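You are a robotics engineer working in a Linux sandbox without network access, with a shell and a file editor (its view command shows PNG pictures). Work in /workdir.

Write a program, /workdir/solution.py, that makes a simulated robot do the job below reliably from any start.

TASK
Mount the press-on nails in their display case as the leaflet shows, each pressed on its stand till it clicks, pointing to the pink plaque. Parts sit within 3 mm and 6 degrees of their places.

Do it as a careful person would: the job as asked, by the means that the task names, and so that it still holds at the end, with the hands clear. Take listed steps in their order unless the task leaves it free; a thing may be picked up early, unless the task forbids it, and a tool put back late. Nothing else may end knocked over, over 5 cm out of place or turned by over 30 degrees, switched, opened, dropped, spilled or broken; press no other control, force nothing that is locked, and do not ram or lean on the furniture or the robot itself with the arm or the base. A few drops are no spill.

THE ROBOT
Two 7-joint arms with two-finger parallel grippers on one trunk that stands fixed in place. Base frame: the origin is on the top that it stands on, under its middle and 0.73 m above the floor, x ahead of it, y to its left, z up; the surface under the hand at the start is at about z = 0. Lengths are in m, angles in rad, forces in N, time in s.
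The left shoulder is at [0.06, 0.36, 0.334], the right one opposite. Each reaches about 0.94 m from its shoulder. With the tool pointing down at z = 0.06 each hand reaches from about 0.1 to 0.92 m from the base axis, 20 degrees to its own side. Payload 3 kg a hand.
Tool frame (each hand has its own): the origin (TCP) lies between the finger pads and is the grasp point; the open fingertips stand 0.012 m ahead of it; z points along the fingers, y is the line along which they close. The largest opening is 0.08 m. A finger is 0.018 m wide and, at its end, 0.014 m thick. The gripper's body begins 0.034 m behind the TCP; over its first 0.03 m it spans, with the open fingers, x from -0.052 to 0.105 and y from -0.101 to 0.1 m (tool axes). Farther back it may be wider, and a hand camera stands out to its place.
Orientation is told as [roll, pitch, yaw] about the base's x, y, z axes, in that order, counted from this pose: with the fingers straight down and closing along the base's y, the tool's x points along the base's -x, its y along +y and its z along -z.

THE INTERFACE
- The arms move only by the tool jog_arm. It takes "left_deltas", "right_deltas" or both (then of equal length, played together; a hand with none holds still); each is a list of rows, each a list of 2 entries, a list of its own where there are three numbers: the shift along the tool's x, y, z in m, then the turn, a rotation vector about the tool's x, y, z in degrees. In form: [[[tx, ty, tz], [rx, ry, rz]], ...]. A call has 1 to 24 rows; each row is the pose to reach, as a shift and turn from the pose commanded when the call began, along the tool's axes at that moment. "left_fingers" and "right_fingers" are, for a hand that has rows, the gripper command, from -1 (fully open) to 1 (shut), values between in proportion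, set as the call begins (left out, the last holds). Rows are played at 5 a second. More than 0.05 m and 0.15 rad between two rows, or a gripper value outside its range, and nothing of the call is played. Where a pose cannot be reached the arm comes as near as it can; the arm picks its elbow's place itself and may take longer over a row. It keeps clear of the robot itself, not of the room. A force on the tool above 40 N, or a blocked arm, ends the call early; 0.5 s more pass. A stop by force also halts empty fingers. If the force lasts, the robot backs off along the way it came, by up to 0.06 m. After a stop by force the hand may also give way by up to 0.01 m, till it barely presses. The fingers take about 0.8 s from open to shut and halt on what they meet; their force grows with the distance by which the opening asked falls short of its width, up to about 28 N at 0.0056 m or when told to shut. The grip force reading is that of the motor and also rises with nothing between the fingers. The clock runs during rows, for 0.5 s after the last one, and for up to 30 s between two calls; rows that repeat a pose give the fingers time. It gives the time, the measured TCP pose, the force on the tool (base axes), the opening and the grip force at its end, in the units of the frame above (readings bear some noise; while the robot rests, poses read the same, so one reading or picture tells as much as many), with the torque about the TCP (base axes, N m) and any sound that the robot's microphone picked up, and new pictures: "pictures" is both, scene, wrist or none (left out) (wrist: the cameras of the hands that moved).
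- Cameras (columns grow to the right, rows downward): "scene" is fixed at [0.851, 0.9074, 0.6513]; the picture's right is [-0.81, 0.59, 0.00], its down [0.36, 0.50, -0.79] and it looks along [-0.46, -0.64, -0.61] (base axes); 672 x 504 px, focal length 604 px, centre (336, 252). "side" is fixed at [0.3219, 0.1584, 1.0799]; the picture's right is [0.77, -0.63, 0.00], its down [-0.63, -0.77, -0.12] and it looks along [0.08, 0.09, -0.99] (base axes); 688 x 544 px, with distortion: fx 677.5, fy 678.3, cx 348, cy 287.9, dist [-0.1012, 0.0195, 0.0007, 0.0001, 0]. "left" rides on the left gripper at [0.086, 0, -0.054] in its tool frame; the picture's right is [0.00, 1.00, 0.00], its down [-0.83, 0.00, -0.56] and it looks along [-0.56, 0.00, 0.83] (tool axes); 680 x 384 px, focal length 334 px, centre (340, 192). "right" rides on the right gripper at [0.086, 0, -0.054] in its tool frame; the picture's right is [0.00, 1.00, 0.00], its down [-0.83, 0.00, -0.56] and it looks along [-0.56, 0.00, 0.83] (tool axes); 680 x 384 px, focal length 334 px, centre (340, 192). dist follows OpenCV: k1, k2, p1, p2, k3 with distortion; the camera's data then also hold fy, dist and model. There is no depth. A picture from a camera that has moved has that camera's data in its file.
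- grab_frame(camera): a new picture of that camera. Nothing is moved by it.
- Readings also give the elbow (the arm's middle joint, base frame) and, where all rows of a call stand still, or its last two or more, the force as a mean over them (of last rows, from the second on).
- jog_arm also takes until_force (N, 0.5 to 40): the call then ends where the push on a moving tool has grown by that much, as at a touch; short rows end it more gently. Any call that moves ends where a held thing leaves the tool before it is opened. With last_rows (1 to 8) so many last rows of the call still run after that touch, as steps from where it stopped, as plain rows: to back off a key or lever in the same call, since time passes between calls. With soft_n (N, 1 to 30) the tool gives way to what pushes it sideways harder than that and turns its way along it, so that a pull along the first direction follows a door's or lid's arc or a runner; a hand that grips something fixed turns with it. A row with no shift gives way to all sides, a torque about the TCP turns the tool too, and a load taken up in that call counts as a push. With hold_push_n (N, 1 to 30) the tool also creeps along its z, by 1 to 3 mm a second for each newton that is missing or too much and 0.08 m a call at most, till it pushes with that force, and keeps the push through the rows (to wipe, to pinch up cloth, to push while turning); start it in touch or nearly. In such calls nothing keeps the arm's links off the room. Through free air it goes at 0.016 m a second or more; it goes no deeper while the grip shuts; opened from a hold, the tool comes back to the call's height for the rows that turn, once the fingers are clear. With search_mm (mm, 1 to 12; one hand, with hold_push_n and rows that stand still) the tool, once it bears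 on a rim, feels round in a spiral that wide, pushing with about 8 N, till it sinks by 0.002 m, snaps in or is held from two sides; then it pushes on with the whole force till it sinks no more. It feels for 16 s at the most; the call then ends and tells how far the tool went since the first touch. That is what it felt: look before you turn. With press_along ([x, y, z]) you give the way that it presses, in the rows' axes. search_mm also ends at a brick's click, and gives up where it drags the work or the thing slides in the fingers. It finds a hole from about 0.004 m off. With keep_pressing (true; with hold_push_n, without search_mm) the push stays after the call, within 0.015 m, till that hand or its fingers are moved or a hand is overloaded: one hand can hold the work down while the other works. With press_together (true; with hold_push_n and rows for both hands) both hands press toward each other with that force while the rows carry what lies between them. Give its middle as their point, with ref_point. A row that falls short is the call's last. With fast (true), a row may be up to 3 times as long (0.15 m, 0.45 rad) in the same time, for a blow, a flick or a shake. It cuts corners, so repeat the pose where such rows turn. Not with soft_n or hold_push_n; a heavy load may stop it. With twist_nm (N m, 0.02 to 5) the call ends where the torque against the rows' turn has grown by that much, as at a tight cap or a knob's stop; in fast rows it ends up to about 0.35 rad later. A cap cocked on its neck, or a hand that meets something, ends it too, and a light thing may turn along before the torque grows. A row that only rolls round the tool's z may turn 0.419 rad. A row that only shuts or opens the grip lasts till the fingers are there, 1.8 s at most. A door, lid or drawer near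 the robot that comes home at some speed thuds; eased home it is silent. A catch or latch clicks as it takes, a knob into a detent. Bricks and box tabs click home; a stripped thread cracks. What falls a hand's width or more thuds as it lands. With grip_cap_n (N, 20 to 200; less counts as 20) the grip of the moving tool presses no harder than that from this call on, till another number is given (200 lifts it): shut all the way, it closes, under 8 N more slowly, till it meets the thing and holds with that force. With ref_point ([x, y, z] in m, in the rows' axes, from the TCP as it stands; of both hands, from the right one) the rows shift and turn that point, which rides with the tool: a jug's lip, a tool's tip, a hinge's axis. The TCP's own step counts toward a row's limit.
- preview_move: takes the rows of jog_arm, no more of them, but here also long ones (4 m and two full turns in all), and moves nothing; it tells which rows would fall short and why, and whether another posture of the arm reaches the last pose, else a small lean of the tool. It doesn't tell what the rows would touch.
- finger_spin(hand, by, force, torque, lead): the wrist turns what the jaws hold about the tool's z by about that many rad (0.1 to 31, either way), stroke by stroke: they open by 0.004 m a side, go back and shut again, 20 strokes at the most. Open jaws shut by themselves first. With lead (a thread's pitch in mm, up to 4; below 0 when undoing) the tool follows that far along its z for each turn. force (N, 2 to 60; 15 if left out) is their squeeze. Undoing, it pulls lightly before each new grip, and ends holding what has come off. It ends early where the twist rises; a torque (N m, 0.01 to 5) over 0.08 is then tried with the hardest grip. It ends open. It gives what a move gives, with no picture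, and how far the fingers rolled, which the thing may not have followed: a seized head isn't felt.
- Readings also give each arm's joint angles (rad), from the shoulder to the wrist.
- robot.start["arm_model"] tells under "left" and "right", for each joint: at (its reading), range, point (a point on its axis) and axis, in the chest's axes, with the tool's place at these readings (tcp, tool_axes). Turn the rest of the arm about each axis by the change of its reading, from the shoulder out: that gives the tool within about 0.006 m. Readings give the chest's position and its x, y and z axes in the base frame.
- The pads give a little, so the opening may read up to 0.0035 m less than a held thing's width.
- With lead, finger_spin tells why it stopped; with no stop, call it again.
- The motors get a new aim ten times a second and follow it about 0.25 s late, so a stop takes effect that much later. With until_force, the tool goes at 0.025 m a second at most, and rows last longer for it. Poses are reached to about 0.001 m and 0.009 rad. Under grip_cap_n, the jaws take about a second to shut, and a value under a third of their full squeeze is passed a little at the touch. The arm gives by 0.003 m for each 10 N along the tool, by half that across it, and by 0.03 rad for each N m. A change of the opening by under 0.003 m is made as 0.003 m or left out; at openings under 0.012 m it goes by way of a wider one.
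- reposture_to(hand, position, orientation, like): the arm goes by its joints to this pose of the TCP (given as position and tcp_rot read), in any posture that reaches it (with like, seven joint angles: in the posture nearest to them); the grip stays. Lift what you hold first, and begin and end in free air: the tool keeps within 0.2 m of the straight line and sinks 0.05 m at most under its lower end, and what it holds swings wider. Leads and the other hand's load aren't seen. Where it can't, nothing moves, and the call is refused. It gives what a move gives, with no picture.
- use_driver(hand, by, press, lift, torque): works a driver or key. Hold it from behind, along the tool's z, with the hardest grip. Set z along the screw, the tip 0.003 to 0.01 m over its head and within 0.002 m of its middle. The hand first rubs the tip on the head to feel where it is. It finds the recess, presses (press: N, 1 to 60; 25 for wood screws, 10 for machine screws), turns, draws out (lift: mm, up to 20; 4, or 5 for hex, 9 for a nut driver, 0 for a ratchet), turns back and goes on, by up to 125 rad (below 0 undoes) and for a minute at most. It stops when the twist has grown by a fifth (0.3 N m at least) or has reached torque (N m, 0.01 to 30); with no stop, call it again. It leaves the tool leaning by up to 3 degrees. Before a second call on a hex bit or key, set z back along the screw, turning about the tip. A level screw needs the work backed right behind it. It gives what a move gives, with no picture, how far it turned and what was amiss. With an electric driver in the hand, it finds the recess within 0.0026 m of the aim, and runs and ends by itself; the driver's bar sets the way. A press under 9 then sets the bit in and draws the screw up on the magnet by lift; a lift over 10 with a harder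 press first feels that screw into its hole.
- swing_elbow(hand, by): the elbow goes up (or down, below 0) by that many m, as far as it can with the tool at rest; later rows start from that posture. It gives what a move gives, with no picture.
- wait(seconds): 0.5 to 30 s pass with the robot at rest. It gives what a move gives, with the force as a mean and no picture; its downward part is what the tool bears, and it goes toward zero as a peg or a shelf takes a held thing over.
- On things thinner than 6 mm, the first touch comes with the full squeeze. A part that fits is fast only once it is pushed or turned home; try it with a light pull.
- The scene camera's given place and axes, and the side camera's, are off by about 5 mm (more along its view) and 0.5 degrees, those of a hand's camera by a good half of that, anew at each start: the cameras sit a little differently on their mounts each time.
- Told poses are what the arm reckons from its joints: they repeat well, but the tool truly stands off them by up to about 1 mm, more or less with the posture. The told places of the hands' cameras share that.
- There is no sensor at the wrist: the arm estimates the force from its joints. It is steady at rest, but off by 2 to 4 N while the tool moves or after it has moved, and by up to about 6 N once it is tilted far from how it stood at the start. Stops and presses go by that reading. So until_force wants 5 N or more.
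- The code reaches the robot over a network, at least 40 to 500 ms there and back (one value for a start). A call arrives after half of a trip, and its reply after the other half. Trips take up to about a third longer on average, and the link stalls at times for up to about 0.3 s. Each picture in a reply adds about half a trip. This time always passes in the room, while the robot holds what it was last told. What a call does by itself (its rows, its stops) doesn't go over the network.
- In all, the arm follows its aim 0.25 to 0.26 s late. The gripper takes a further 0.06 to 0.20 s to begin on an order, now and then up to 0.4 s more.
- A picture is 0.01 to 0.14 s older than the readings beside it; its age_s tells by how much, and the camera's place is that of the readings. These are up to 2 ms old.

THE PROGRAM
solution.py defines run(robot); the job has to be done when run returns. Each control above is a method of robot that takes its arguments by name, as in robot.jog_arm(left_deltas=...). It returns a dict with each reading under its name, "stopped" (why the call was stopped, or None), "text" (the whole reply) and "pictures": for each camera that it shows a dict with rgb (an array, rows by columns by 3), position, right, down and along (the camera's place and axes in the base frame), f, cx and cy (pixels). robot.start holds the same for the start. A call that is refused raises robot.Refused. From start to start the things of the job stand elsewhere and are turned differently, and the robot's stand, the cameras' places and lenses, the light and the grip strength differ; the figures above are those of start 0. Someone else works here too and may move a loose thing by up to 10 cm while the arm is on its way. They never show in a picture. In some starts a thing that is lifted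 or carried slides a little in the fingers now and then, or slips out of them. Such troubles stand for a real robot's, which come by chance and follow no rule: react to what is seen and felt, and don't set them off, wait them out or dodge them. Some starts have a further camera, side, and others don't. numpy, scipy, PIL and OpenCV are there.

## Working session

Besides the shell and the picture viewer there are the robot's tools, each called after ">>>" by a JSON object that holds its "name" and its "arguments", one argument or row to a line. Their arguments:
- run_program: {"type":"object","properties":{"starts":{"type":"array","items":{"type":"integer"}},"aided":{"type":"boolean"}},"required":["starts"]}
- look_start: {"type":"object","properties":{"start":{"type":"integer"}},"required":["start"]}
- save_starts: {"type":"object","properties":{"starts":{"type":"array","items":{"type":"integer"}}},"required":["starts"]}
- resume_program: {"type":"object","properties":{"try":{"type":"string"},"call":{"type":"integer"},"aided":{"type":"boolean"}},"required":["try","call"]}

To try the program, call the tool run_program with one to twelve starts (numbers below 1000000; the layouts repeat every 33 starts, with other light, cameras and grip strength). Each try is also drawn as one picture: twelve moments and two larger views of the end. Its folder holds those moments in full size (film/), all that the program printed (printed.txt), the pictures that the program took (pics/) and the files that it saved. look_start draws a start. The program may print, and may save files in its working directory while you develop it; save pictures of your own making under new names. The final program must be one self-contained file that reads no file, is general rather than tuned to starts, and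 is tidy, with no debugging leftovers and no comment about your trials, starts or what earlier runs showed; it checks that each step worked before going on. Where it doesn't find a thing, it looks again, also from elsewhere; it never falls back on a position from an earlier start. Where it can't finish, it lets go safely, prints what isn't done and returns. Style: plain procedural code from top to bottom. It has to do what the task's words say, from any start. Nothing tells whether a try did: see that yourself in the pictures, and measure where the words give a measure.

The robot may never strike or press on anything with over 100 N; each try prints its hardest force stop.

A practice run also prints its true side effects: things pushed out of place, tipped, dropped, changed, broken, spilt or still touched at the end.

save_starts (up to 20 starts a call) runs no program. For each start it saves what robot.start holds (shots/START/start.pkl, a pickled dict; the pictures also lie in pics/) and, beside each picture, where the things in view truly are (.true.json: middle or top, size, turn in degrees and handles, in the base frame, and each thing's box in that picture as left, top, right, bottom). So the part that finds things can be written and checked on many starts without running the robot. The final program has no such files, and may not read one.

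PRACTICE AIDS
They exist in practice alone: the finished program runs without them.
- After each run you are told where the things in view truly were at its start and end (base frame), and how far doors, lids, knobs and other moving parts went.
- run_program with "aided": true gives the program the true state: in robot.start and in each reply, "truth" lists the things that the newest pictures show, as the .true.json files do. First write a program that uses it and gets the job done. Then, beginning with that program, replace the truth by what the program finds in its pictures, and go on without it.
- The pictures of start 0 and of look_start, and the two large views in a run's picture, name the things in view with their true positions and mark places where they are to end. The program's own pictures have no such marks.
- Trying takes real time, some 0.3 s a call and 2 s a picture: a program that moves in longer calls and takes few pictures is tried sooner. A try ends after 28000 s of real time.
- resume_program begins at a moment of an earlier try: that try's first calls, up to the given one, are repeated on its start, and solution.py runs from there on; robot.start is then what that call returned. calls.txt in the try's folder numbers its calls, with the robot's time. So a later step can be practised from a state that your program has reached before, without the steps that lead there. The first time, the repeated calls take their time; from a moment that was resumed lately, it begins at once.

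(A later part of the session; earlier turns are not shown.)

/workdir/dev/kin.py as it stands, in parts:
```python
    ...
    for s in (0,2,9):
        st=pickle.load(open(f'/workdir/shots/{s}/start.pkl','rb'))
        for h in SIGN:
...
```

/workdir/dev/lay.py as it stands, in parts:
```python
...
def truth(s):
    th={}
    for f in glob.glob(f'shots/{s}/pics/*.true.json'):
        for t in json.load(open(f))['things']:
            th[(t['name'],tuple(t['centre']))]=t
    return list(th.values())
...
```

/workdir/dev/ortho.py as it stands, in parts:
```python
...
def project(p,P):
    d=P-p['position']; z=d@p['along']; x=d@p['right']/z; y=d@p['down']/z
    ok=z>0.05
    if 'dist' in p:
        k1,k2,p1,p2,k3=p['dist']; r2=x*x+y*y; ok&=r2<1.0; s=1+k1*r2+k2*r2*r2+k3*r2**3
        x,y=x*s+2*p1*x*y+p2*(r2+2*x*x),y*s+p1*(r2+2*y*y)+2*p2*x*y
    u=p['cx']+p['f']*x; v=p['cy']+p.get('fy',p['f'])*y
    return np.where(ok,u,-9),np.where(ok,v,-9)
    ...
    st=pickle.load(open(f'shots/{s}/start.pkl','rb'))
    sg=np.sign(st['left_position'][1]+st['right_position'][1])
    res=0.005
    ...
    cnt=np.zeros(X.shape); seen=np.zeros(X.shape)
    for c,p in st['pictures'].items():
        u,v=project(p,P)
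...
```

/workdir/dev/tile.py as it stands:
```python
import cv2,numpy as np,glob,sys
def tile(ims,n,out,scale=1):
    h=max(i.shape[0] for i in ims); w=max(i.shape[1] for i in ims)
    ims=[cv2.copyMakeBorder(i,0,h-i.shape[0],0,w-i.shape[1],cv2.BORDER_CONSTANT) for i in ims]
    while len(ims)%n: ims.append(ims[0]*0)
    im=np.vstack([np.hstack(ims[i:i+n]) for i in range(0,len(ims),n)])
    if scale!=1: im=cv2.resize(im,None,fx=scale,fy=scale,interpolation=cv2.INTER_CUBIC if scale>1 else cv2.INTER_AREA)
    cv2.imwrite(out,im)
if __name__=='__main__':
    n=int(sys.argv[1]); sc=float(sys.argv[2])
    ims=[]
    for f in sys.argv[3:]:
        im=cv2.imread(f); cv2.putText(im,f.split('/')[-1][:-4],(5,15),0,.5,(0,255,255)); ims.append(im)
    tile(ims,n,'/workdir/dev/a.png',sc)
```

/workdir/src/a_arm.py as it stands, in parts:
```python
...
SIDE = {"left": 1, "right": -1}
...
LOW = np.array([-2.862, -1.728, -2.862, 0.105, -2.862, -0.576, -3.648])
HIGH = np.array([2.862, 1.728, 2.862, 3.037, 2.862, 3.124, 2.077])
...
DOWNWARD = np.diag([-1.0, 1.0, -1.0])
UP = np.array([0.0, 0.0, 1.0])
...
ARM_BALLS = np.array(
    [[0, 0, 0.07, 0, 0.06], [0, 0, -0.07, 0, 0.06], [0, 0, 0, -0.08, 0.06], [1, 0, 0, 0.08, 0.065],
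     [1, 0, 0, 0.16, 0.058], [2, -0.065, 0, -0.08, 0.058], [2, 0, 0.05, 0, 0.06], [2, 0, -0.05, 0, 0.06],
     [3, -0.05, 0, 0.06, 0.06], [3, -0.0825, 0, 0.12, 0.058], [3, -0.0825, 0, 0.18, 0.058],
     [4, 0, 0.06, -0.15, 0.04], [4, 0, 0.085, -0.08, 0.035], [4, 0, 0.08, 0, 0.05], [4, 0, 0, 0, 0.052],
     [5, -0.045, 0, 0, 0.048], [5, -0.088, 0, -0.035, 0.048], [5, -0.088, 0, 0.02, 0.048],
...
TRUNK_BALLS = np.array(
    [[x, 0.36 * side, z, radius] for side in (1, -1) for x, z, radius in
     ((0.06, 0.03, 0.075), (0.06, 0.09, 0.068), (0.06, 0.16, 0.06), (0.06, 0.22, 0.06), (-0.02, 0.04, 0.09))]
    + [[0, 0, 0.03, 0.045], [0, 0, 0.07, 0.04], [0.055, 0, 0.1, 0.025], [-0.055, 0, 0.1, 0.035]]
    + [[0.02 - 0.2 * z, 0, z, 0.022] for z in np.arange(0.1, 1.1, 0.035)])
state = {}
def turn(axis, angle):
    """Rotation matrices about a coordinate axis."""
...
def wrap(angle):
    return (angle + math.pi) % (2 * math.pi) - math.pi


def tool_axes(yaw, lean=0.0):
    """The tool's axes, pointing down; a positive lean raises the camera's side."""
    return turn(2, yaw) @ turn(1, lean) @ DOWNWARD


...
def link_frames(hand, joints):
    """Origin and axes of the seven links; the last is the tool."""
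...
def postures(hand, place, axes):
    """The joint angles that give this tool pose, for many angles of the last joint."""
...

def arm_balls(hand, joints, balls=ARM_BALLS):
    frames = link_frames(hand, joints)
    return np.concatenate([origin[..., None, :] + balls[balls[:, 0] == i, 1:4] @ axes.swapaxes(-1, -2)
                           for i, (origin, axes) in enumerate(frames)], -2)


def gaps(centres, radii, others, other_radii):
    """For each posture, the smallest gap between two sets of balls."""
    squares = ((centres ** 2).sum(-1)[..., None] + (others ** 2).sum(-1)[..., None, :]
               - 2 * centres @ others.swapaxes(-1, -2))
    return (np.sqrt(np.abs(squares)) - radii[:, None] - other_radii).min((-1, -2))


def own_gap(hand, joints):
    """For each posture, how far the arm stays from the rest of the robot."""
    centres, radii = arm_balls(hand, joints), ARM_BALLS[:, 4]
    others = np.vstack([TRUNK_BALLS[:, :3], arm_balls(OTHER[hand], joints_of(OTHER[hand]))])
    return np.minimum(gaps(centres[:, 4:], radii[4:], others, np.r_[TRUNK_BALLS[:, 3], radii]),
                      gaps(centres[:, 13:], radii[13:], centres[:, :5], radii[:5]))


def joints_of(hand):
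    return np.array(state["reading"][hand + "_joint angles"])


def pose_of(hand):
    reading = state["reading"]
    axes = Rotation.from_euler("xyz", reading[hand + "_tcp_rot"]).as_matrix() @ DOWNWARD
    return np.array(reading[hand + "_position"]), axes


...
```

View /workdir/dev/a.png

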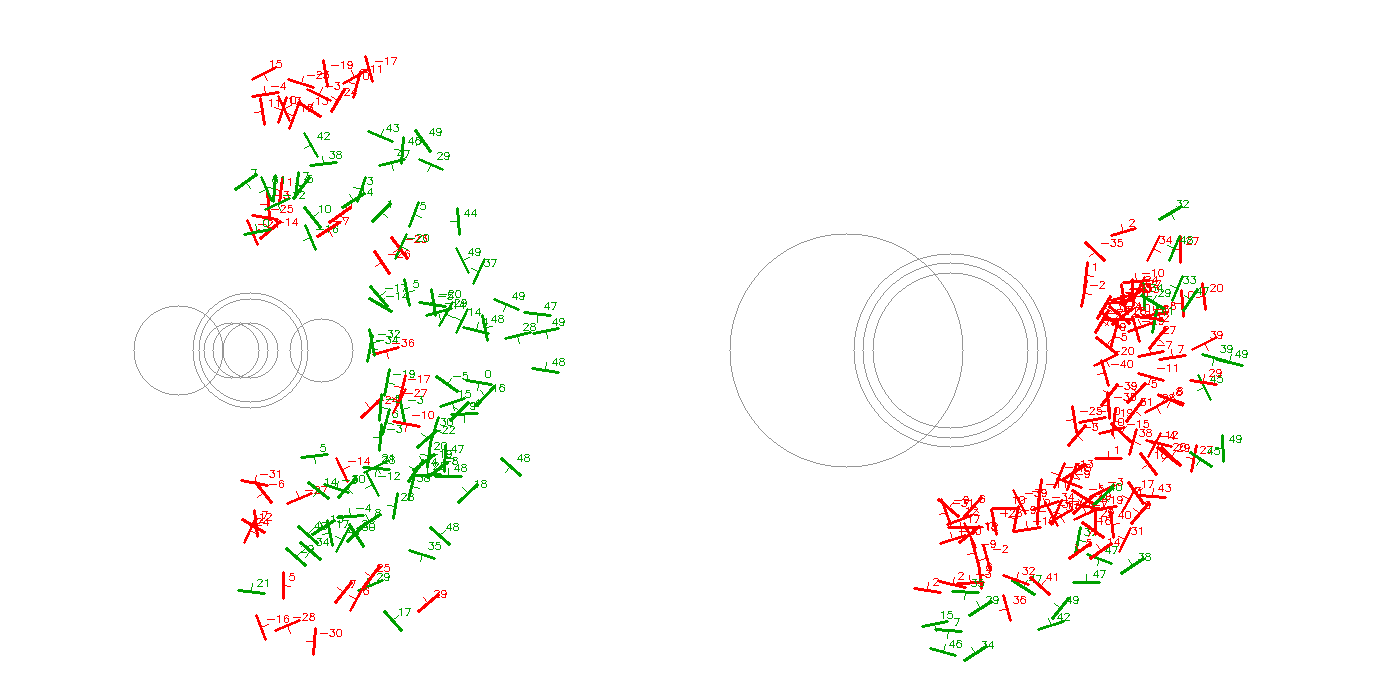

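```bash
cd /workdir && cat > dev/probe.py <<'EOF'

def run(robot):
    import pickle
    state['reading']=dict(robot.start)
    def rep(h,q):
        p,R=link_frames(h,np.array(q))[6]
        try: r=robot.reposture_to(hand=h,position=p.tolist(),orientation=Rotation.from_matrix(R@DOWNWARD).as_euler('xyz').tolist(),like=list(map(float,q)))
        except robot.Refused as e: return str(e)
        state['reading'].update(r); return r['stopped']
    q=joints_of('right'); q[1]=-.3; q[3]=2.0; rep('right',q)
    q[1]=-.5; q[3]=2.6; q[0]=0.3; rep('right',q)
    h='left'; rng=np.random.default_rng(2); out=[]
    while len(out)<70:
        a=rng.uniform(-1.6,1.2)
        c=np.array([.06,.36])
        p=np.r_[c+rng.uniform(.13,.27)*np.array([np.cos(a),np.sin(a)]),.06]
        yaw=rng.uniform(-3.14,3.14); R=tool_axes(yaw,rng.choice([0,0,.3]))
        q=postures(h,p,R)
        if not len(q): continue
        g=own_gap(h,q); lim=np.minimum(q-LOW,HIGH-q).min(1); i=np.minimum(g,lim*.3).argmax()
        if not .01<g[i]<.06: continue
        q0=q[i]; way=[]
        for dz in (.06,.12):
            q=postures(h,p+UP*dz,R)
            if len(q): way.append(q[np.abs(q-(way[-1] if way else q0)).sum(1).argmin()])
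        if len(way)<2 or np.abs(way[0]-q0).max()>.6: continue
        hub=way[0].copy(); hub[3]=2.2; hub[1]=0 
        res=[rep(h,hub)]
        res.append(rep(h,way[0])); got=joints_of(h); t=''
        if res[-1] is None:
            p0,R0=pose_of(h)
            rows=[[(R0.T@(p-p0)*k/3).tolist(),[0,0,0]] for k in (1,2,3)]
            t=robot.preview_move(left_deltas=rows)['text']
            r=robot.jog_arm(left_deltas=rows); state['reading'].update(r); t2=r['text']; end=joints_of(h); err=pose_of(h)[0]-p
            r=robot.jog_arm(left_deltas=[[(R0.T@UP*.02*k).tolist(),[0,0,0]] for k in (1,2,3)]); state['reading'].update(r)
            res.append(rep(h,hub))
            out.append((p,yaw,g[i],q0,way[0],res,got,t,end,err,t2))
        else: out.append((p,yaw,g[i],q0,way[0],res,got,t,None,None,''))
    pickle.dump((out,state['reading']),open('probe.pkl','wb'))
EOF
cat src/a_arm.py dev/probe.py > solution.py; grep -A14 "== 10 " dev/summ.txt | grep -E "base|stand"
```

```text
   nail display base [0.335, 0.227, 0.011] [0.226, 0.07, 0.021] -142.0 0 
   nail stand [0.38, 0.43, 0.023] [0.022, 0.022, 0.046] -101.0 0 
   nail stand [0.422, 0.347, 0.023] [0.022, 0.022, 0.046] 30.0 0 
   nail stand [0.484, 0.084, 0.023] [0.022, 0.022, 0.046] -94.0 0 
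   nail stand [0.538, 0.453, 0.023] [0.022, 0.022, 0.046] 38.0 0 
   nail stand [0.589, 0.326, 0.023] [0.022, 0.022, 0.046] -153.0 0 
```

>>> {"name": "run_program", "arguments": {
  "starts": [10]
}}

```text
start 10: the program ran to its end; ended at 682 s after 326 calls; force stops 0; side effects: none; picture: runs/019_start10/film.png
truly, at the start (base frame, m): nail display base middle [0.335, 0.227, 0.011], turned -142.0 degrees; nail stand middle [0.38, 0.43, 0.023], turned -101.0 degrees; nail stand middle [0.422, 0.347, 0.023], turned 30.0 degrees; nail stand middle [0.538, 0.453, 0.023], turned 38.0 degrees; nail stand middle [0.589, 0.326, 0.023], turned -153.0 degrees; nail stand middle [0.484, 0.084, 0.023], turned -94.0 degrees; clear cover middle [0.63, 0.277, 0.034], turned -132.0 degrees; red nail tip middle [0.301, -0.035, 0.03], turned -120.0 degrees; blue nail tip middle [0.192, -0.043, 0.03], turned -120.0 degrees; white nail tip middle [0.236, 0.024, 0.03], turned 60.0 degrees; purple nail tip middle [0.282, -0.075, 0.03], turned 60.0 degrees; green nail tip middle [0.212, -0.009, 0.031], turned -120.0 degrees; leaflet middle [0.591, -0.036, 0.133], turned -144.0 degrees
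truly, at the end (base frame, m): nail display base middle [0.335, 0.227, 0.011], turned -142.0 degrees; nail stand middle [0.38, 0.43, 0.023], turned -101.0 degrees; nail stand middle [0.422, 0.347, 0.023], turned 30.0 degrees; nail stand middle [0.538, 0.453, 0.023], turned 38.0 degrees; nail stand middle [0.589, 0.326, 0.023], turned -153.0 degrees; nail stand middle [0.484, 0.084, 0.023], turned -94.0 degrees; clear cover middle [0.63, 0.277, 0.034], turned -132.0 degrees; red nail tip middle [0.301, -0.035, 0.03], turned -120.0 degrees; blue nail tip middle [0.192, -0.043, 0.03], turned -120.0 degrees; white nail tip middle [0.236, 0.024, 0.03], turned 60.0 degrees; purple nail tip middle [0.282, -0.075, 0.03], turned 60.0 degrees; green nail tip middle [0.212, -0.009, 0.031], turned -120.0 degrees; nail polish bottle middle [0.265, -0.47, 0.037], turned -149.0 degrees; leaflet middle [0.591, -0.036, 0.133], turned -144.0 degrees; nail drying block middle [0.257, -0.035, 0.016], turned -120.0 degrees
```

```bash
cd /workdir && cat > dev/pa.py <<'EOF'
import sys; sys.path.insert(0,'src')
from a_arm import *
import pickle, re
np.set_printoptions(linewidth=200,suppress=True)
out,rd=pickle.load(open('runs/019_start10/probe.pkl','rb')); state['reading']=rd
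def parts(q):
    B=arm_balls('left',q); r=ARM_BALLS[:,4]
    d=np.linalg.norm(B[4:,None]-TRUNK_BALLS[:,:3],axis=-1)-r[4:,None]-TRUNK_BALLS[:,3]; i,k=np.unravel_index(d.argmin(),d.shape)
    e=np.linalg.norm(B[13:,None]-B[:5],axis=-1)-r[13:,None]-r[:5]; i2,k2=np.unravel_index(e.argmin(),e.shape)
    return 'T%d-%d:%d O%d-%d:%d L%.2f'%(i+4,k,d.min()*1e3,i2+13,k2,e.min()*1e3,np.minimum(q-LOW,HIGH-q).min())
msgs=set()
for p,yaw,g,q0,q1,res,got,t,end,err,t2 in sorted(out,key=lambda o:o[2]):
    msgs|={re.sub(r'[\d.]+','#',r) for r in res if r}
    print('r%.3f'%np.hypot(p[0]-.06,p[1]-.36),parts(q0),'|',parts(q1),''.join('.' if r is None else 'X' for r in res), '' if end is None else 'dq%.2f %s err%.1f drift%.2f %s'%(np.abs(got-q1).max(),'ok' if 'every' in t else t[38:75],np.linalg.norm(err)*1e3,np.abs(end-q0).max(),parts(end)))
print(msgs)
EOF
python3 dev/pa.py
```

```text
r0.225 T16-3:62 O16-0:11 L0.05 | T17-3:79 O16-0:30 L0.08 ... dq0.01 ok err0.5 drift0.51 T16-3:62 O16-0:44 L-0.00
r0.179 T35-1:12 O16-1:13 L0.07 | T35-2:18 O17-1:8 L0.03 .X 
r0.229 T23-12:50 O16-1:12 L0.05 | T13-21:63 O16-1:36 L0.08 ... dq0.01 ok err1.0 drift0.34 T13-19:46 O16-1:33 L0.00
r0.231 T16-3:67 O16-1:14 L0.07 | T13-20:79 O16-1:35 L0.00 ... dq0.03 ok err1.1 drift0.46 T16-3:66 O16-1:43 L-0.01
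r0.249 T23-12:15 O16-0:32 L0.15 | T23-17:27 O16-0:29 L0.14 ... dq0.01 ok err0.8 drift0.04 T23-12:14 O16-0:35 L0.15
r0.269 T20-12:16 O14-1:57 L0.06 | T20-12:48 O14-1:44 L0.03 .X 
r0.265 T35-11:16 O14-0:56 L0.06 | T35-16:26 O14-0:40 L0.02 .X 
r0.268 T24-12:19 O13-1:92 L0.33 | T23-17:23 O19-1:68 L0.11 ... dq0.03 ok err1.3 drift0.16 T24-12:20 O13-1:74 L0.29
r0.221 T14-18:19 O13-1:107 L0.07 | T14-19:-21 O24-2:91 L0.00 XX 
r0.219 T16-3:57 O16-1:21 L0.04 | T17-3:74 O16-1:23 L0.07 ... dq0.13 ok err0.5 drift0.31 T16-3:57 O16-1:42 L0.02
r0.250 T24-12:24 O14-1:65 L0.10 | T24-16:46 O14-1:66 L0.08 X.X dq0.03 ok err0.5 drift0.12 T24-12:24 O14-1:62 L0.09
r0.240 T16-3:75 O16-0:24 L0.10 | T17-3:93 O16-0:41 L0.13 ... dq0.08 ok err0.6 drift0.60 T16-3:75 O16-0:64 L-0.01
r0.246 T29-12:25 O16-1:107 L0.17 | T13-21:51 O19-1:69 L0.01 ... dq0.03 ok err1.3 drift0.06 T29-12:24 O16-1:106 L0.17
r0.225 T28-12:26 O14-1:51 L0.06 | T16-21:35 O14-1:41 L0.02 XX 
r0.195 T35-1:28 O16-1:26 L0.09 | T28-2:35 O19-1:21 L0.07 .X 
r0.248 T16-3:82 O16-1:26 L0.09 | T17-3:100 O16-1:57 L0.13 ... dq0.05 row 2: joint 5 at its end (1 is at th err23.7 drift0.95 T17-3:88 O16-2:78 L-0.02
r0.215 T23-12:47 O16-0:27 L0.03 | T23-17:60 O16-0:-5 L0.02 .X 
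r0.261 T20-12:27 O16-0:117 L0.23 | T20-12:56 O17-0:89 L0.00 ... dq0.01 ok err1.1 drift0.07 T20-12:27 O16-0:114 L0.21
r0.267 T23-12:27 O19-2:126 L0.27 | T23-12:59 O19-1:91 L0.02 ... dq0.02 ok err1.0 drift0.15 T23-12:26 O19-2:127 L0.27
r0.262 T23-12:29 O16-1:88 L0.33 | T23-17:50 O19-1:63 L0.16 ... dq0.05 ok err0.4 drift0.18 T23-12:29 O13-1:82 L0.30
r0.210 T29-12:29 O16-1:98 L0.11 | T13-20:45 O19-1:69 L0.01 ... dq0.02 ok err0.3 drift0.15 T29-12:28 O16-1:101 L0.14
r0.203 T35-1:38 O16-1:29 L0.10 | T19-3:42 O19-1:27 L0.08 ... dq0.14 ok err0.8 drift0.95 T28-1:38 O16-1:19 L0.04
r0.240 T16-3:76 O16-1:29 L0.13 | T17-3:93 O16-1:36 L0.12 ... dq0.04 ok err0.7 drift0.23 T16-3:75 O16-1:44 L0.09
r0.268 T29-12:29 O14-0:71 L0.11 | T29-12:57 O14-0:50 L0.05 .X 
r0.262 T29-12:29 O14-1:82 L0.15 | T29-12:57 O14-1:71 L0.12 .X 
r0.263 T29-12:31 O14-1:82 L0.15 | T29-12:58 O14-1:70 L0.12 .X 
r0.251 T21-12:32 O14-0:75 L0.13 | T16-21:45 O14-0:68 L0.11 .X 
r0.204 T17-3:46 O16-0:33 L0.03 | T19-3:62 O16-0:-2 L0.02 .X 
r0.228 T16-3:66 O16-1:34 L0.10 | T17-3:83 O16-1:25 L0.09 ... dq0.01 ok err0.9 drift0.05 T16-3:67 O16-1:32 L0.11
r0.265 T24-12:34 O14-1:101 L0.21 | T24-12:68 O14-1:88 L0.17 X.X dq0.01 ok err1.1 drift0.42 T24-12:34 O14-1:88 L0.17
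r0.214 T16-3:53 O16-1:35 L0.00 | T17-3:70 O16-1:22 L0.03 ... dq0.05 ok err0.6 drift0.05 T16-3:52 O16-1:32 L0.00
r0.260 T29-12:35 O14-0:77 L0.13 | T29-12:61 O14-0:65 L0.10 ... dq0.08 ok err1.3 drift1.60 T29-12:34 O13-0:42 L0.07
r0.228 T16-3:66 O16-1:35 L0.11 | T17-3:83 O16-1:23 L0.09 ... dq0.08 ok err0.5 drift0.15 T16-3:65 O16-1:25 L0.11
r0.257 T29-12:36 O13-0:119 L0.27 | T13-20:43 O17-0:98 L0.00 XX 
r0.223 T29-12:36 O14-1:62 L0.09 | T29-12:62 O14-1:48 L0.04 .X 
r0.237 T16-3:74 O16-0:36 L0.13 | T17-3:92 O16-0:29 L0.12 ... dq0.05 ok err0.4 drift0.02 T16-3:74 O16-0:37 L0.13
r0.205 T29-1:38 O16-0:37 L0.13 | T29-2:45 O16-0:15 L0.03 .X 
r0.213 T29-12:37 O16-1:46 L0.22 | T35-2:51 O16-1:27 L0.19 ... dq0.08 ok err0.6 drift0.22 T29-12:37 O16-1:45 L0.19
r0.210 T35-1:44 O16-1:37 L0.15 | T19-3:49 O19-1:32 L0.11 ... dq0.18  3: the arm would meet the robot's bo err19.2 drift0.84 T28-2:48 O16-1:40 L0.05
r0.244 T21-12:38 O14-1:70 L0.12 | T16-21:50 O14-1:58 L0.08 .X 
r0.265 T20-12:39 O16-0:122 L0.23 | T20-12:65 O17-0:93 L0.02 ... dq0.02 ok err1.1 drift0.14 T20-12:38 O16-0:117 L0.18
r0.261 T23-12:39 O16-1:56 L0.15 | T13-20:67 O16-1:38 L0.17 ... dq0.02 ok err0.6 drift0.38 T23-12:39 O16-1:35 L0.17
r0.265 T35-12:52 O16-1:41 L0.17 | T35-12:74 O16-1:70 L0.19 ... dq0.03  2: joint 5 at its end (1 is at the s err30.4 drift0.82 T35-12:59 O16-1:90 L-0.02
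r0.218 T16-3:58 O16-1:41 L0.08 | T17-3:74 O16-1:15 L0.07 ... dq0.04 ok err0.8 drift0.33 T16-3:57 O16-1:19 L0.08
r0.268 T23-12:42 O13-1:52 L0.22 | T23-12:81 O16-1:55 L0.19 ... dq0.04 ok err1.4 drift0.09 T23-12:40 O13-1:44 L0.21
r0.259 T16-3:93 O16-1:42 L0.17 | T17-3:111 O16-1:54 L0.18 ... dq0.09 ok err0.9 drift0.51 T16-3:94 O16-1:76 L0.00
r0.218 T24-1:53 O16-0:42 L0.17 | T24-2:59 O16-0:22 L0.12 ... dq0.04 ok err0.7 drift0.23 T24-1:53 O16-0:42 L0.20
r0.265 T16-3:98 O16-1:46 L0.16 | T17-3:116 O16-1:64 L0.19 ... dq0.05 ok err1.0 drift0.43 T16-3:99 O16-1:75 L0.00
r0.249 T21-12:46 O14-1:73 L0.12 | T20-12:67 O14-1:61 L0.09 .X 
r0.258 T16-3:92 O16-1:47 L0.17 | T17-3:109 O16-1:47 L0.17 ... dq0.11 ok err0.9 drift0.26 T16-3:92 O16-1:65 L0.10
r0.235 T24-12:47 O14-1:80 L0.14 | T24-16:69 O14-1:68 L0.11 .X 
r0.225 T29-12:47 O19-2:119 L0.15 | T29-12:71 O28-2:101 L0.00 ... dq0.04 ok err0.7 drift0.04 T29-12:47 O19-2:121 L0.12
r0.219 T21-12:47 O14-1:65 L0.10 | T23-3:67 O14-1:53 L0.06 .X 
r0.250 T16-3:85 O16-0:48 L0.14 | T17-3:103 O16-0:42 L0.16 ... dq0.04 ok err0.7 drift0.07 T16-3:84 O16-0:52 L0.12
r0.215 T35-1:48 O16-1:48 L0.16 | T28-2:55 O19-1:46 L0.15 ... dq0.45 ok err2.0 drift0.65 T35-1:47 O16-1:49 L0.02
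r0.260 T29-12:50 O14-0:97 L0.20 | T29-12:72 O14-0:85 L0.17 ... dq0.08 ok err0.3 drift1.42 T29-12:50 O13-0:73 L0.09
r0.256 T23-12:50 O16-1:72 L0.27 | T23-12:87 O16-1:52 L0.21 ... dq0.03 ok err0.6 drift0.18 T23-12:49 O13-1:60 L0.24
r0.261 T16-3:95 O16-0:51 L0.18 | T17-3:113 O16-0:49 L0.19 ... dq0.10 ok err1.1 drift0.14 T16-3:96 O16-0:60 L0.14
r0.224 T28-1:58 O16-1:52 L0.19 | T19-3:63 O19-1:42 L0.16 ... dq0.12 ok err0.5 drift0.48 T28-1:57 O16-1:48 L0.17
r0.221 T29-1:53 O16-0:52 L0.20 | T29-2:60 O16-0:32 L0.15 ... dq0.04 ok err1.2 drift0.28 T29-1:53 O16-0:49 L0.21
r0.226 T24-12:53 O14-1:72 L0.12 | T23-3:73 O14-1:60 L0.09 .X 
r0.263 T24-12:54 O16-0:113 L0.19 | T29-12:80 O17-0:91 L0.01 ... dq0.02 ok err0.7 drift0.03 T24-12:54 O16-0:112 L0.17
r0.209 T23-2:57 O14-1:55 L0.07 | T23-3:57 O14-1:44 L0.03 .X 
r0.237 T24-1:72 O16-1:55 L0.21 | T24-2:78 O16-1:35 L0.17 ... dq0.01 ok err0.7 drift0.18 T24-1:72 O16-1:55 L0.24
r0.268 T16-3:101 O16-1:57 L0.18 | T17-3:119 O16-1:55 L0.19 ... dq0.06 ok err0.9 drift0.08 T16-3:100 O16-1:61 L0.16
r0.262 T16-3:97 O16-1:57 L0.20 | T17-3:114 O16-1:43 L0.18 ... dq0.07 ok err0.6 drift0.16 T16-3:96 O16-1:46 L0.19
r0.212 T23-2:59 O14-1:58 L0.07 | T23-3:59 O14-1:45 L0.04 .X 
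r0.215 T23-2:66 O14-1:58 L0.07 | T23-3:66 O14-1:42 L0.02 .X 
r0.218 T23-1:78 O14-1:58 L0.08 | T23-3:79 O14-1:48 L0.03 .X 
r0.251 T16-3:88 O16-1:59 L0.17 | T17-3:105 O16-1:34 L0.15 ... dq0.11 ok err0.3 drift0.29 T16-3:89 O16-1:41 L0.16
{'it found no way there; nothing moved'}
```

```bash
cd /workdir && cat > dev/ov.py <<'EOF'
import sys,pickle,cv2,numpy as np
sys.path.insert(0,'/workdir/src')
from a_arm import *
from ortho import project
from tile import tile
ims=[]
for s in range(33):
  st=pickle.load(open(f'/workdir/shots/{s}/start.pkl','rb'))
  for c in ('scene','side'):
    p=st['pictures'][c]
    for h in SIDE:
        B=arm_balls(h,np.array(st[h+'_joint angles'])); u,v=project(p,B); z=(B-p['position'])@p['along']
        H,W=p['rgb'].shape[:2]; d=B[14]-p['position']; d/=np.linalg.norm(d)
        if 70<u[14]<W-70 and 70<v[14]<H-70 and abs(d[1])<.45 and z[14]>.4:
            im=p['rgb'][...,::-1].copy()
            for k in (11,12,13,14,16,19):
                cv2.circle(im,(int(u[k]),int(v[k])),int(ARM_BALLS[k,4]/z[k]*p['f']),(0,255,0) if k<14 else (255,0,0),1,cv2.LINE_AA)
            r=int(.2/z[14]*p['f']); o=cv2.resize(cv2.getRectSubPix(im,(2*r,2*r),(float(u[14]),float(v[14]))),(300,300)); cv2.putText(o,f'{s} {c} {h}',(3,15),0,.5,(0,255,255)); ims.append(o)
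print(len(ims)); tile(ims[:15],5,'/workdir/dev/a.png',1)
EOF
cd dev; python3 ov.py
```

```text
6
```

View /workdir/dev/a.png

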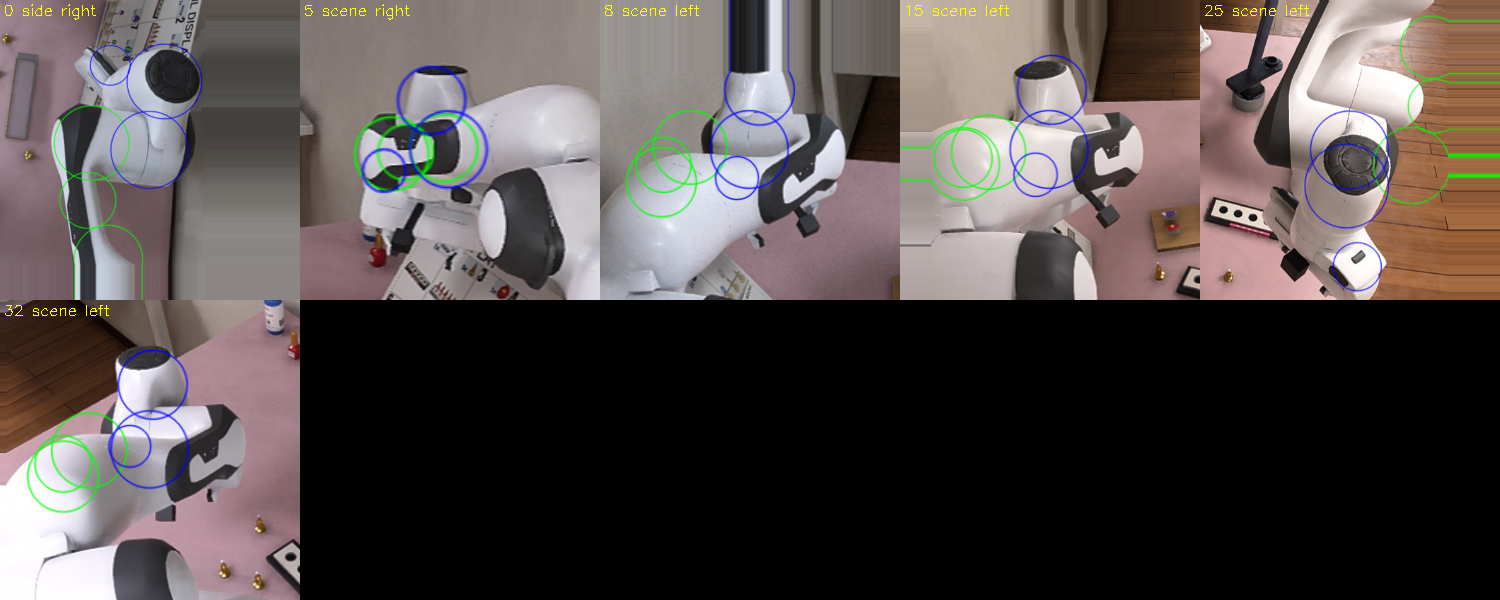

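```bash
cd /workdir && python3 - <<'EOF'
s=open('src/a_arm.py').read()
old=s[s.index('def arm_balls'):s.index('def gaps')]
new='''def arm_balls(hand, joints):
    """Where the arm's balls are; the left arm mirrors the right one up to the hand."""
    centres = []
    for link, (origin, axes) in enumerate(link_frames(hand, joints)):
        own = ARM_BALLS[ARM_BALLS[:, 0] == link, 1:4] * (1, 1 if link == 6 else -SIDE[hand], 1)
        centres.append(origin[..., None, :] + own @ axes.swapaxes(-1, -2))
    return np.concatenate(centres, -2)


'''
open('src/a_arm.py','w').write(s.replace(old,new))
EOF
cat > dev/pa.py <<'EOF'
import sys; sys.path.insert(0,'src')
from a_arm import *
import pickle, re
np.set_printoptions(linewidth=200,suppress=True)
out,rd=pickle.load(open('runs/019_start10/probe.pkl','rb')); state['reading']=rd
def parts(q):
    B=arm_balls('left',q); r=ARM_BALLS[:,4]
    d=np.linalg.norm(B[4:,None]-TRUNK_BALLS[:,:3],axis=-1)-r[4:,None]-TRUNK_BALLS[:,3]; i,k=np.unravel_index(d.argmin(),d.shape)
    e=np.linalg.norm(B[13:,None]-B[:5],axis=-1)-r[13:,None]-r[:5]; i2,k2=np.unravel_index(e.argmin(),e.shape)
    return min(d.min(),e.min()),('T%d-%d'%(i+4,k) if d.min()<e.min() else 'O%d-%d'%(i2+13,k2))
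L=sorted((parts(o[4]),o[5][1] is None) for o in out)
print(' '.join('%d%s%s'%(a[0]*1e3,'+' if b else 'X',a[1]) for a,b in L))
print([ (parts(o[8]),o[7][38:70]) for o in out if o[8] is not None and 'every' not in o[7]])
print('ends',sorted(int(parts(o[8])[0]*1e3) for o in out if o[8] is not None))
for o in out:
    if o[8] is not None and np.abs(o[8]-o[3]).max()>.4: print(o[4].round(2),o[8].round(2),'ok' if 'every' in o[7] else 'short')
out,rd=pickle.load(open('runs/018_start5/probe.pkl','rb')); state['reading']=rd
ok=lambda x:'every row' in x[4] or 'another posture' in x[4]
L=[]
for x in out[0::2]:
    q=postures('left',x[0],tool_axes(x[1])); L.append((own_gap('left',q).max(),ok(x)))
print(' '.join('%d%s'%(a*1e3,'+' if b else 'X') for a,b in sorted(L) if a>0))
EOF
python3 dev/pa.py
```

```text
-21XT14-19 -19XO13-1 -16XO13-0 -7XO13-0 -7XO13-0 -7XO13-0 -5XO16-1 -5XO13-0 -2XO16-1 -2XO13-0 -1XO13-0 0XO13-0 2XO13-1 2XO13-0 4XO13-0 4XO13-1 5XO13-0 8XO17-0 13XO13-0 15+O16-0 15XO16-1 21+O13-1 21XO19-0 22+O16-0 22+O16-1 23+O16-0 23+O16-0 23+T23-17 25+O16-0 26XO13-0 27+O16-0 27XO13-0 27+O19-0 27+T23-17 29+O16-1 30+O16-1 32+O16-1 32+O19-0 33+O13-1 34+O16-0 35+O16-0 35+O16-0 36+O16-0 36+O16-0 38+O16-0 40+O13-0 41+O16-1 42+O16-1 42+O19-0 43+O16-0 46+O19-0 46+T24-16 47+O16-0 49+O16-1 50+T23-17 52+O16-0 54+T29-12 54+O16-0 55+O16-0 55+O16-0 56+T20-12 57+T29-12 57+O16-0 59+T23-12 63XT29-12 64+O16-0 65+T20-12 70+O16-0 71+T29-12 80+T29-12
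[((np.float64(0.07830181807756781), 'O16-2'), 'row 2: joint 5 at its end (1 is '), ((np.float64(0.032171223503790466), 'O13-2'), ' 3: the arm would meet the robot'), ((np.float64(0.05948983656747251), 'T35-12'), ' 2: joint 5 at its end (1 is at ')]
ends [8, 14, 19, 19, 20, 24, 24, 25, 26, 27, 28, 29, 32, 32, 32, 33, 34, 34, 35, 37, 37, 38, 40, 41, 42, 42, 43, 44, 44, 46, 47, 48, 49, 49, 50, 52, 54, 55, 59, 60, 61, 64, 65, 75, 76, 78]
[ 2.23 -0.91 -1.48  2.94 -0.97  0.98  1.33] [ 1.98  0.02 -0.75  2.97  0.55  0.43  0.26] ok
[ 1.04 -0.23 -0.29  2.95  2.78 -0.13  0.28] [ 0.92  0.04 -0.19  2.92  2.86  0.12  0.19] ok
[-1.49  0.22  2.86  2.93  2.76 -0.13  0.33] [-1.53 -0.05  2.87  2.91  2.87  0.13  0.21] ok
[-2.05 -0.04  0.62  2.96 -2.27 -0.42 -2.62] [-2.42  0.36  0.79  3.   -2.07 -0.02 -3.07] ok
[ 0.24 -0.13  0.3   2.84 -2.65 -0.13 -0.57] [ 0.32  0.12  0.28  2.8  -2.86  0.08 -0.32] ok
[-0.69  0.83  1.71  2.86 -1.01  1.15  0.53] [-0.33  0.4   1.35  2.87 -0.87  0.69  0.41] ok
[ 1.15 -0.19 -0.3   2.91  2.73 -0.13  0.38] [ 0.89  0.07 -0.1   2.88  2.88  0.11  0.2 ] ok
[-0.28 -0.16  0.18  2.89 -2.73 -0.13 -0.47] [ 0.12 -0.02 -0.15  2.87 -2.88  0.01 -0.27] short
[-0.18 -0.02  0.61  2.93 -2.3  -0.42 -2.57] [-0.17  0.16  0.48  2.99 -2.01 -0.23 -3.01] short
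[-1.45 -0.15  0.36  2.86 -2.65 -0.13 -0.52] [-1.21  0.11  0.19  2.82 -2.86  0.09 -0.27] ok
[ 2.26 -1.03 -1.5   2.87 -1.07  1.24  0.93] [ 1.89  0.03 -0.78  2.95  0.18  0.47  0.03] ok
[ 0.81 -0.12  0.2   2.85 -2.64 -0.13 -0.62] [ 1.1   0.    0.01  2.81 -2.88 -0.03 -0.3 ] short
[-1.95  0.01  0.44  2.89 -2.37 -0.42 -2.52] [-2.24  0.27  0.52  3.01 -1.78 -0.14 -3.37] ok
[ 0.09  0.01  0.64  2.88 -2.34 -0.41 -2.47] [-0.02  0.34  0.67  2.87 -2.31 -0.11 -2.65] ok
0X 0X 1X 1X 2X 2X 2X 3X 5X 6X 6X 7+ 7X 8X 8X 9X 9X 10X 12X 12X 13X 14X 15+ 16X 16X 17X 17X 18X 19X 19X 20X 20X 24X 24X 27X 27X 27X 28X 29+ 29X 29X 29X 29+ 31X 31X 31X 31X 32X 32+ 33+ 34X 34+ 34+ 35+ 36X 37+ 38X 38+ 39X 39+ 40X 40+ 41X 41+ 42+ 43X 45+ 45+ 46+ 47+ 47+ 47+ 47+ 48+ 49+ 49+ 49+
```

```bash
cd /workdir && cat > dev/leafs.py <<'EOF'
import sys,pickle,cv2,numpy as np
sys.path.insert(0,'/workdir/src')
from a_arm import *
from ortho import project
from lay import truth
from tile import tile
ims=[];ext=[];names=set()
for s in range(33):
    st=pickle.load(open(f'/workdir/shots/{s}/start.pkl','rb')); T=truth(s); sg=np.sign(st['left_position'][1]+st['right_position'][1])
    for t in T:
        names.add(t['name']); c=t['centre']
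        ext.append((t['name'],(c[0]+sg*c[1])/2**.5,(c[0]-sg*c[1])/2**.5,wrap(np.radians(t['yaw'])+sg*np.pi/4+np.pi/2)))
    L=[t for t in T if t['name']=='leaflet'][0]; R=turn(2,np.radians(L['yaw']))
    U,V=np.meshgrid(np.linspace(-.22,.22,330),np.linspace(.315,-.01,244))
    P=np.stack([U,-.0965+V*.5,V*.866],-1)@R.T+[*L['centre'][:2],0]
    best=None
    for c,p in st['pictures'].items():
        u,v=project(p,P); o=cv2.remap(p['rgb'][...,::-1].copy(),u.astype('f'),v.astype('f'),cv2.INTER_LINEAR)
        d=p['position']-P[122,165]; face=d@(R@[0,-.866,.5])/np.linalg.norm(d)
        k=(cv2.Canny(o,60,120)>0).sum()*(face>.1)
        if best is None or k>best[0]: best=(k,o)
    o=cv2.convertScaleAbs(best[1],alpha=220/np.percentile(best[1],90)); cv2.putText(o,str(s),(3,240),0,.6,(0,255,255)); ims.append(o)
tile(ims,6,'dev/a.png',1)
for n in names:
    a=np.array([e[1:] for e in ext if e[0]==n]); print(n,len(a),a.min(0).round(2),a.max(0).round(2))
EOF
python3 dev/leafs.py
```

```text
white nail tip 33 [ 0.13 -0.11 -3.14] [0.64 0.15 3.12]
nail polish bottle 1 [ 0.95  0.52 -0.24] [ 0.95  0.52 -0.24]
purple nail tip 33 [ 0.07 -0.01 -3.14] [0.7  0.26 3.12]
nail drying block 17 [ 0.17 -0.03 -0.49] [0.67 0.21 0.49]
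red nail tip 33 [ 0.11 -0.03 -0.65] [0.66 0.24 0.56]
leaflet 33 [ 0.32  0.4  -0.19] [0.57 0.49 0.21]
nail display base 33 [ 0.22 -0.16 -3.11] [0.72 0.22 3.12]
blue nail tip 33 [ 0.05 -0.1  -0.65] [0.72 0.18 0.56]
clear cover 33 [ 0.23 -0.08 -3.14] [0.64 0.29 3.12]
nail stand 165 [ 0.02 -0.18 -3.14] [0.81 0.31 3.11]
green nail tip 33 [ 0.09 -0.1  -0.65] [0.68 0.16 0.56]
```

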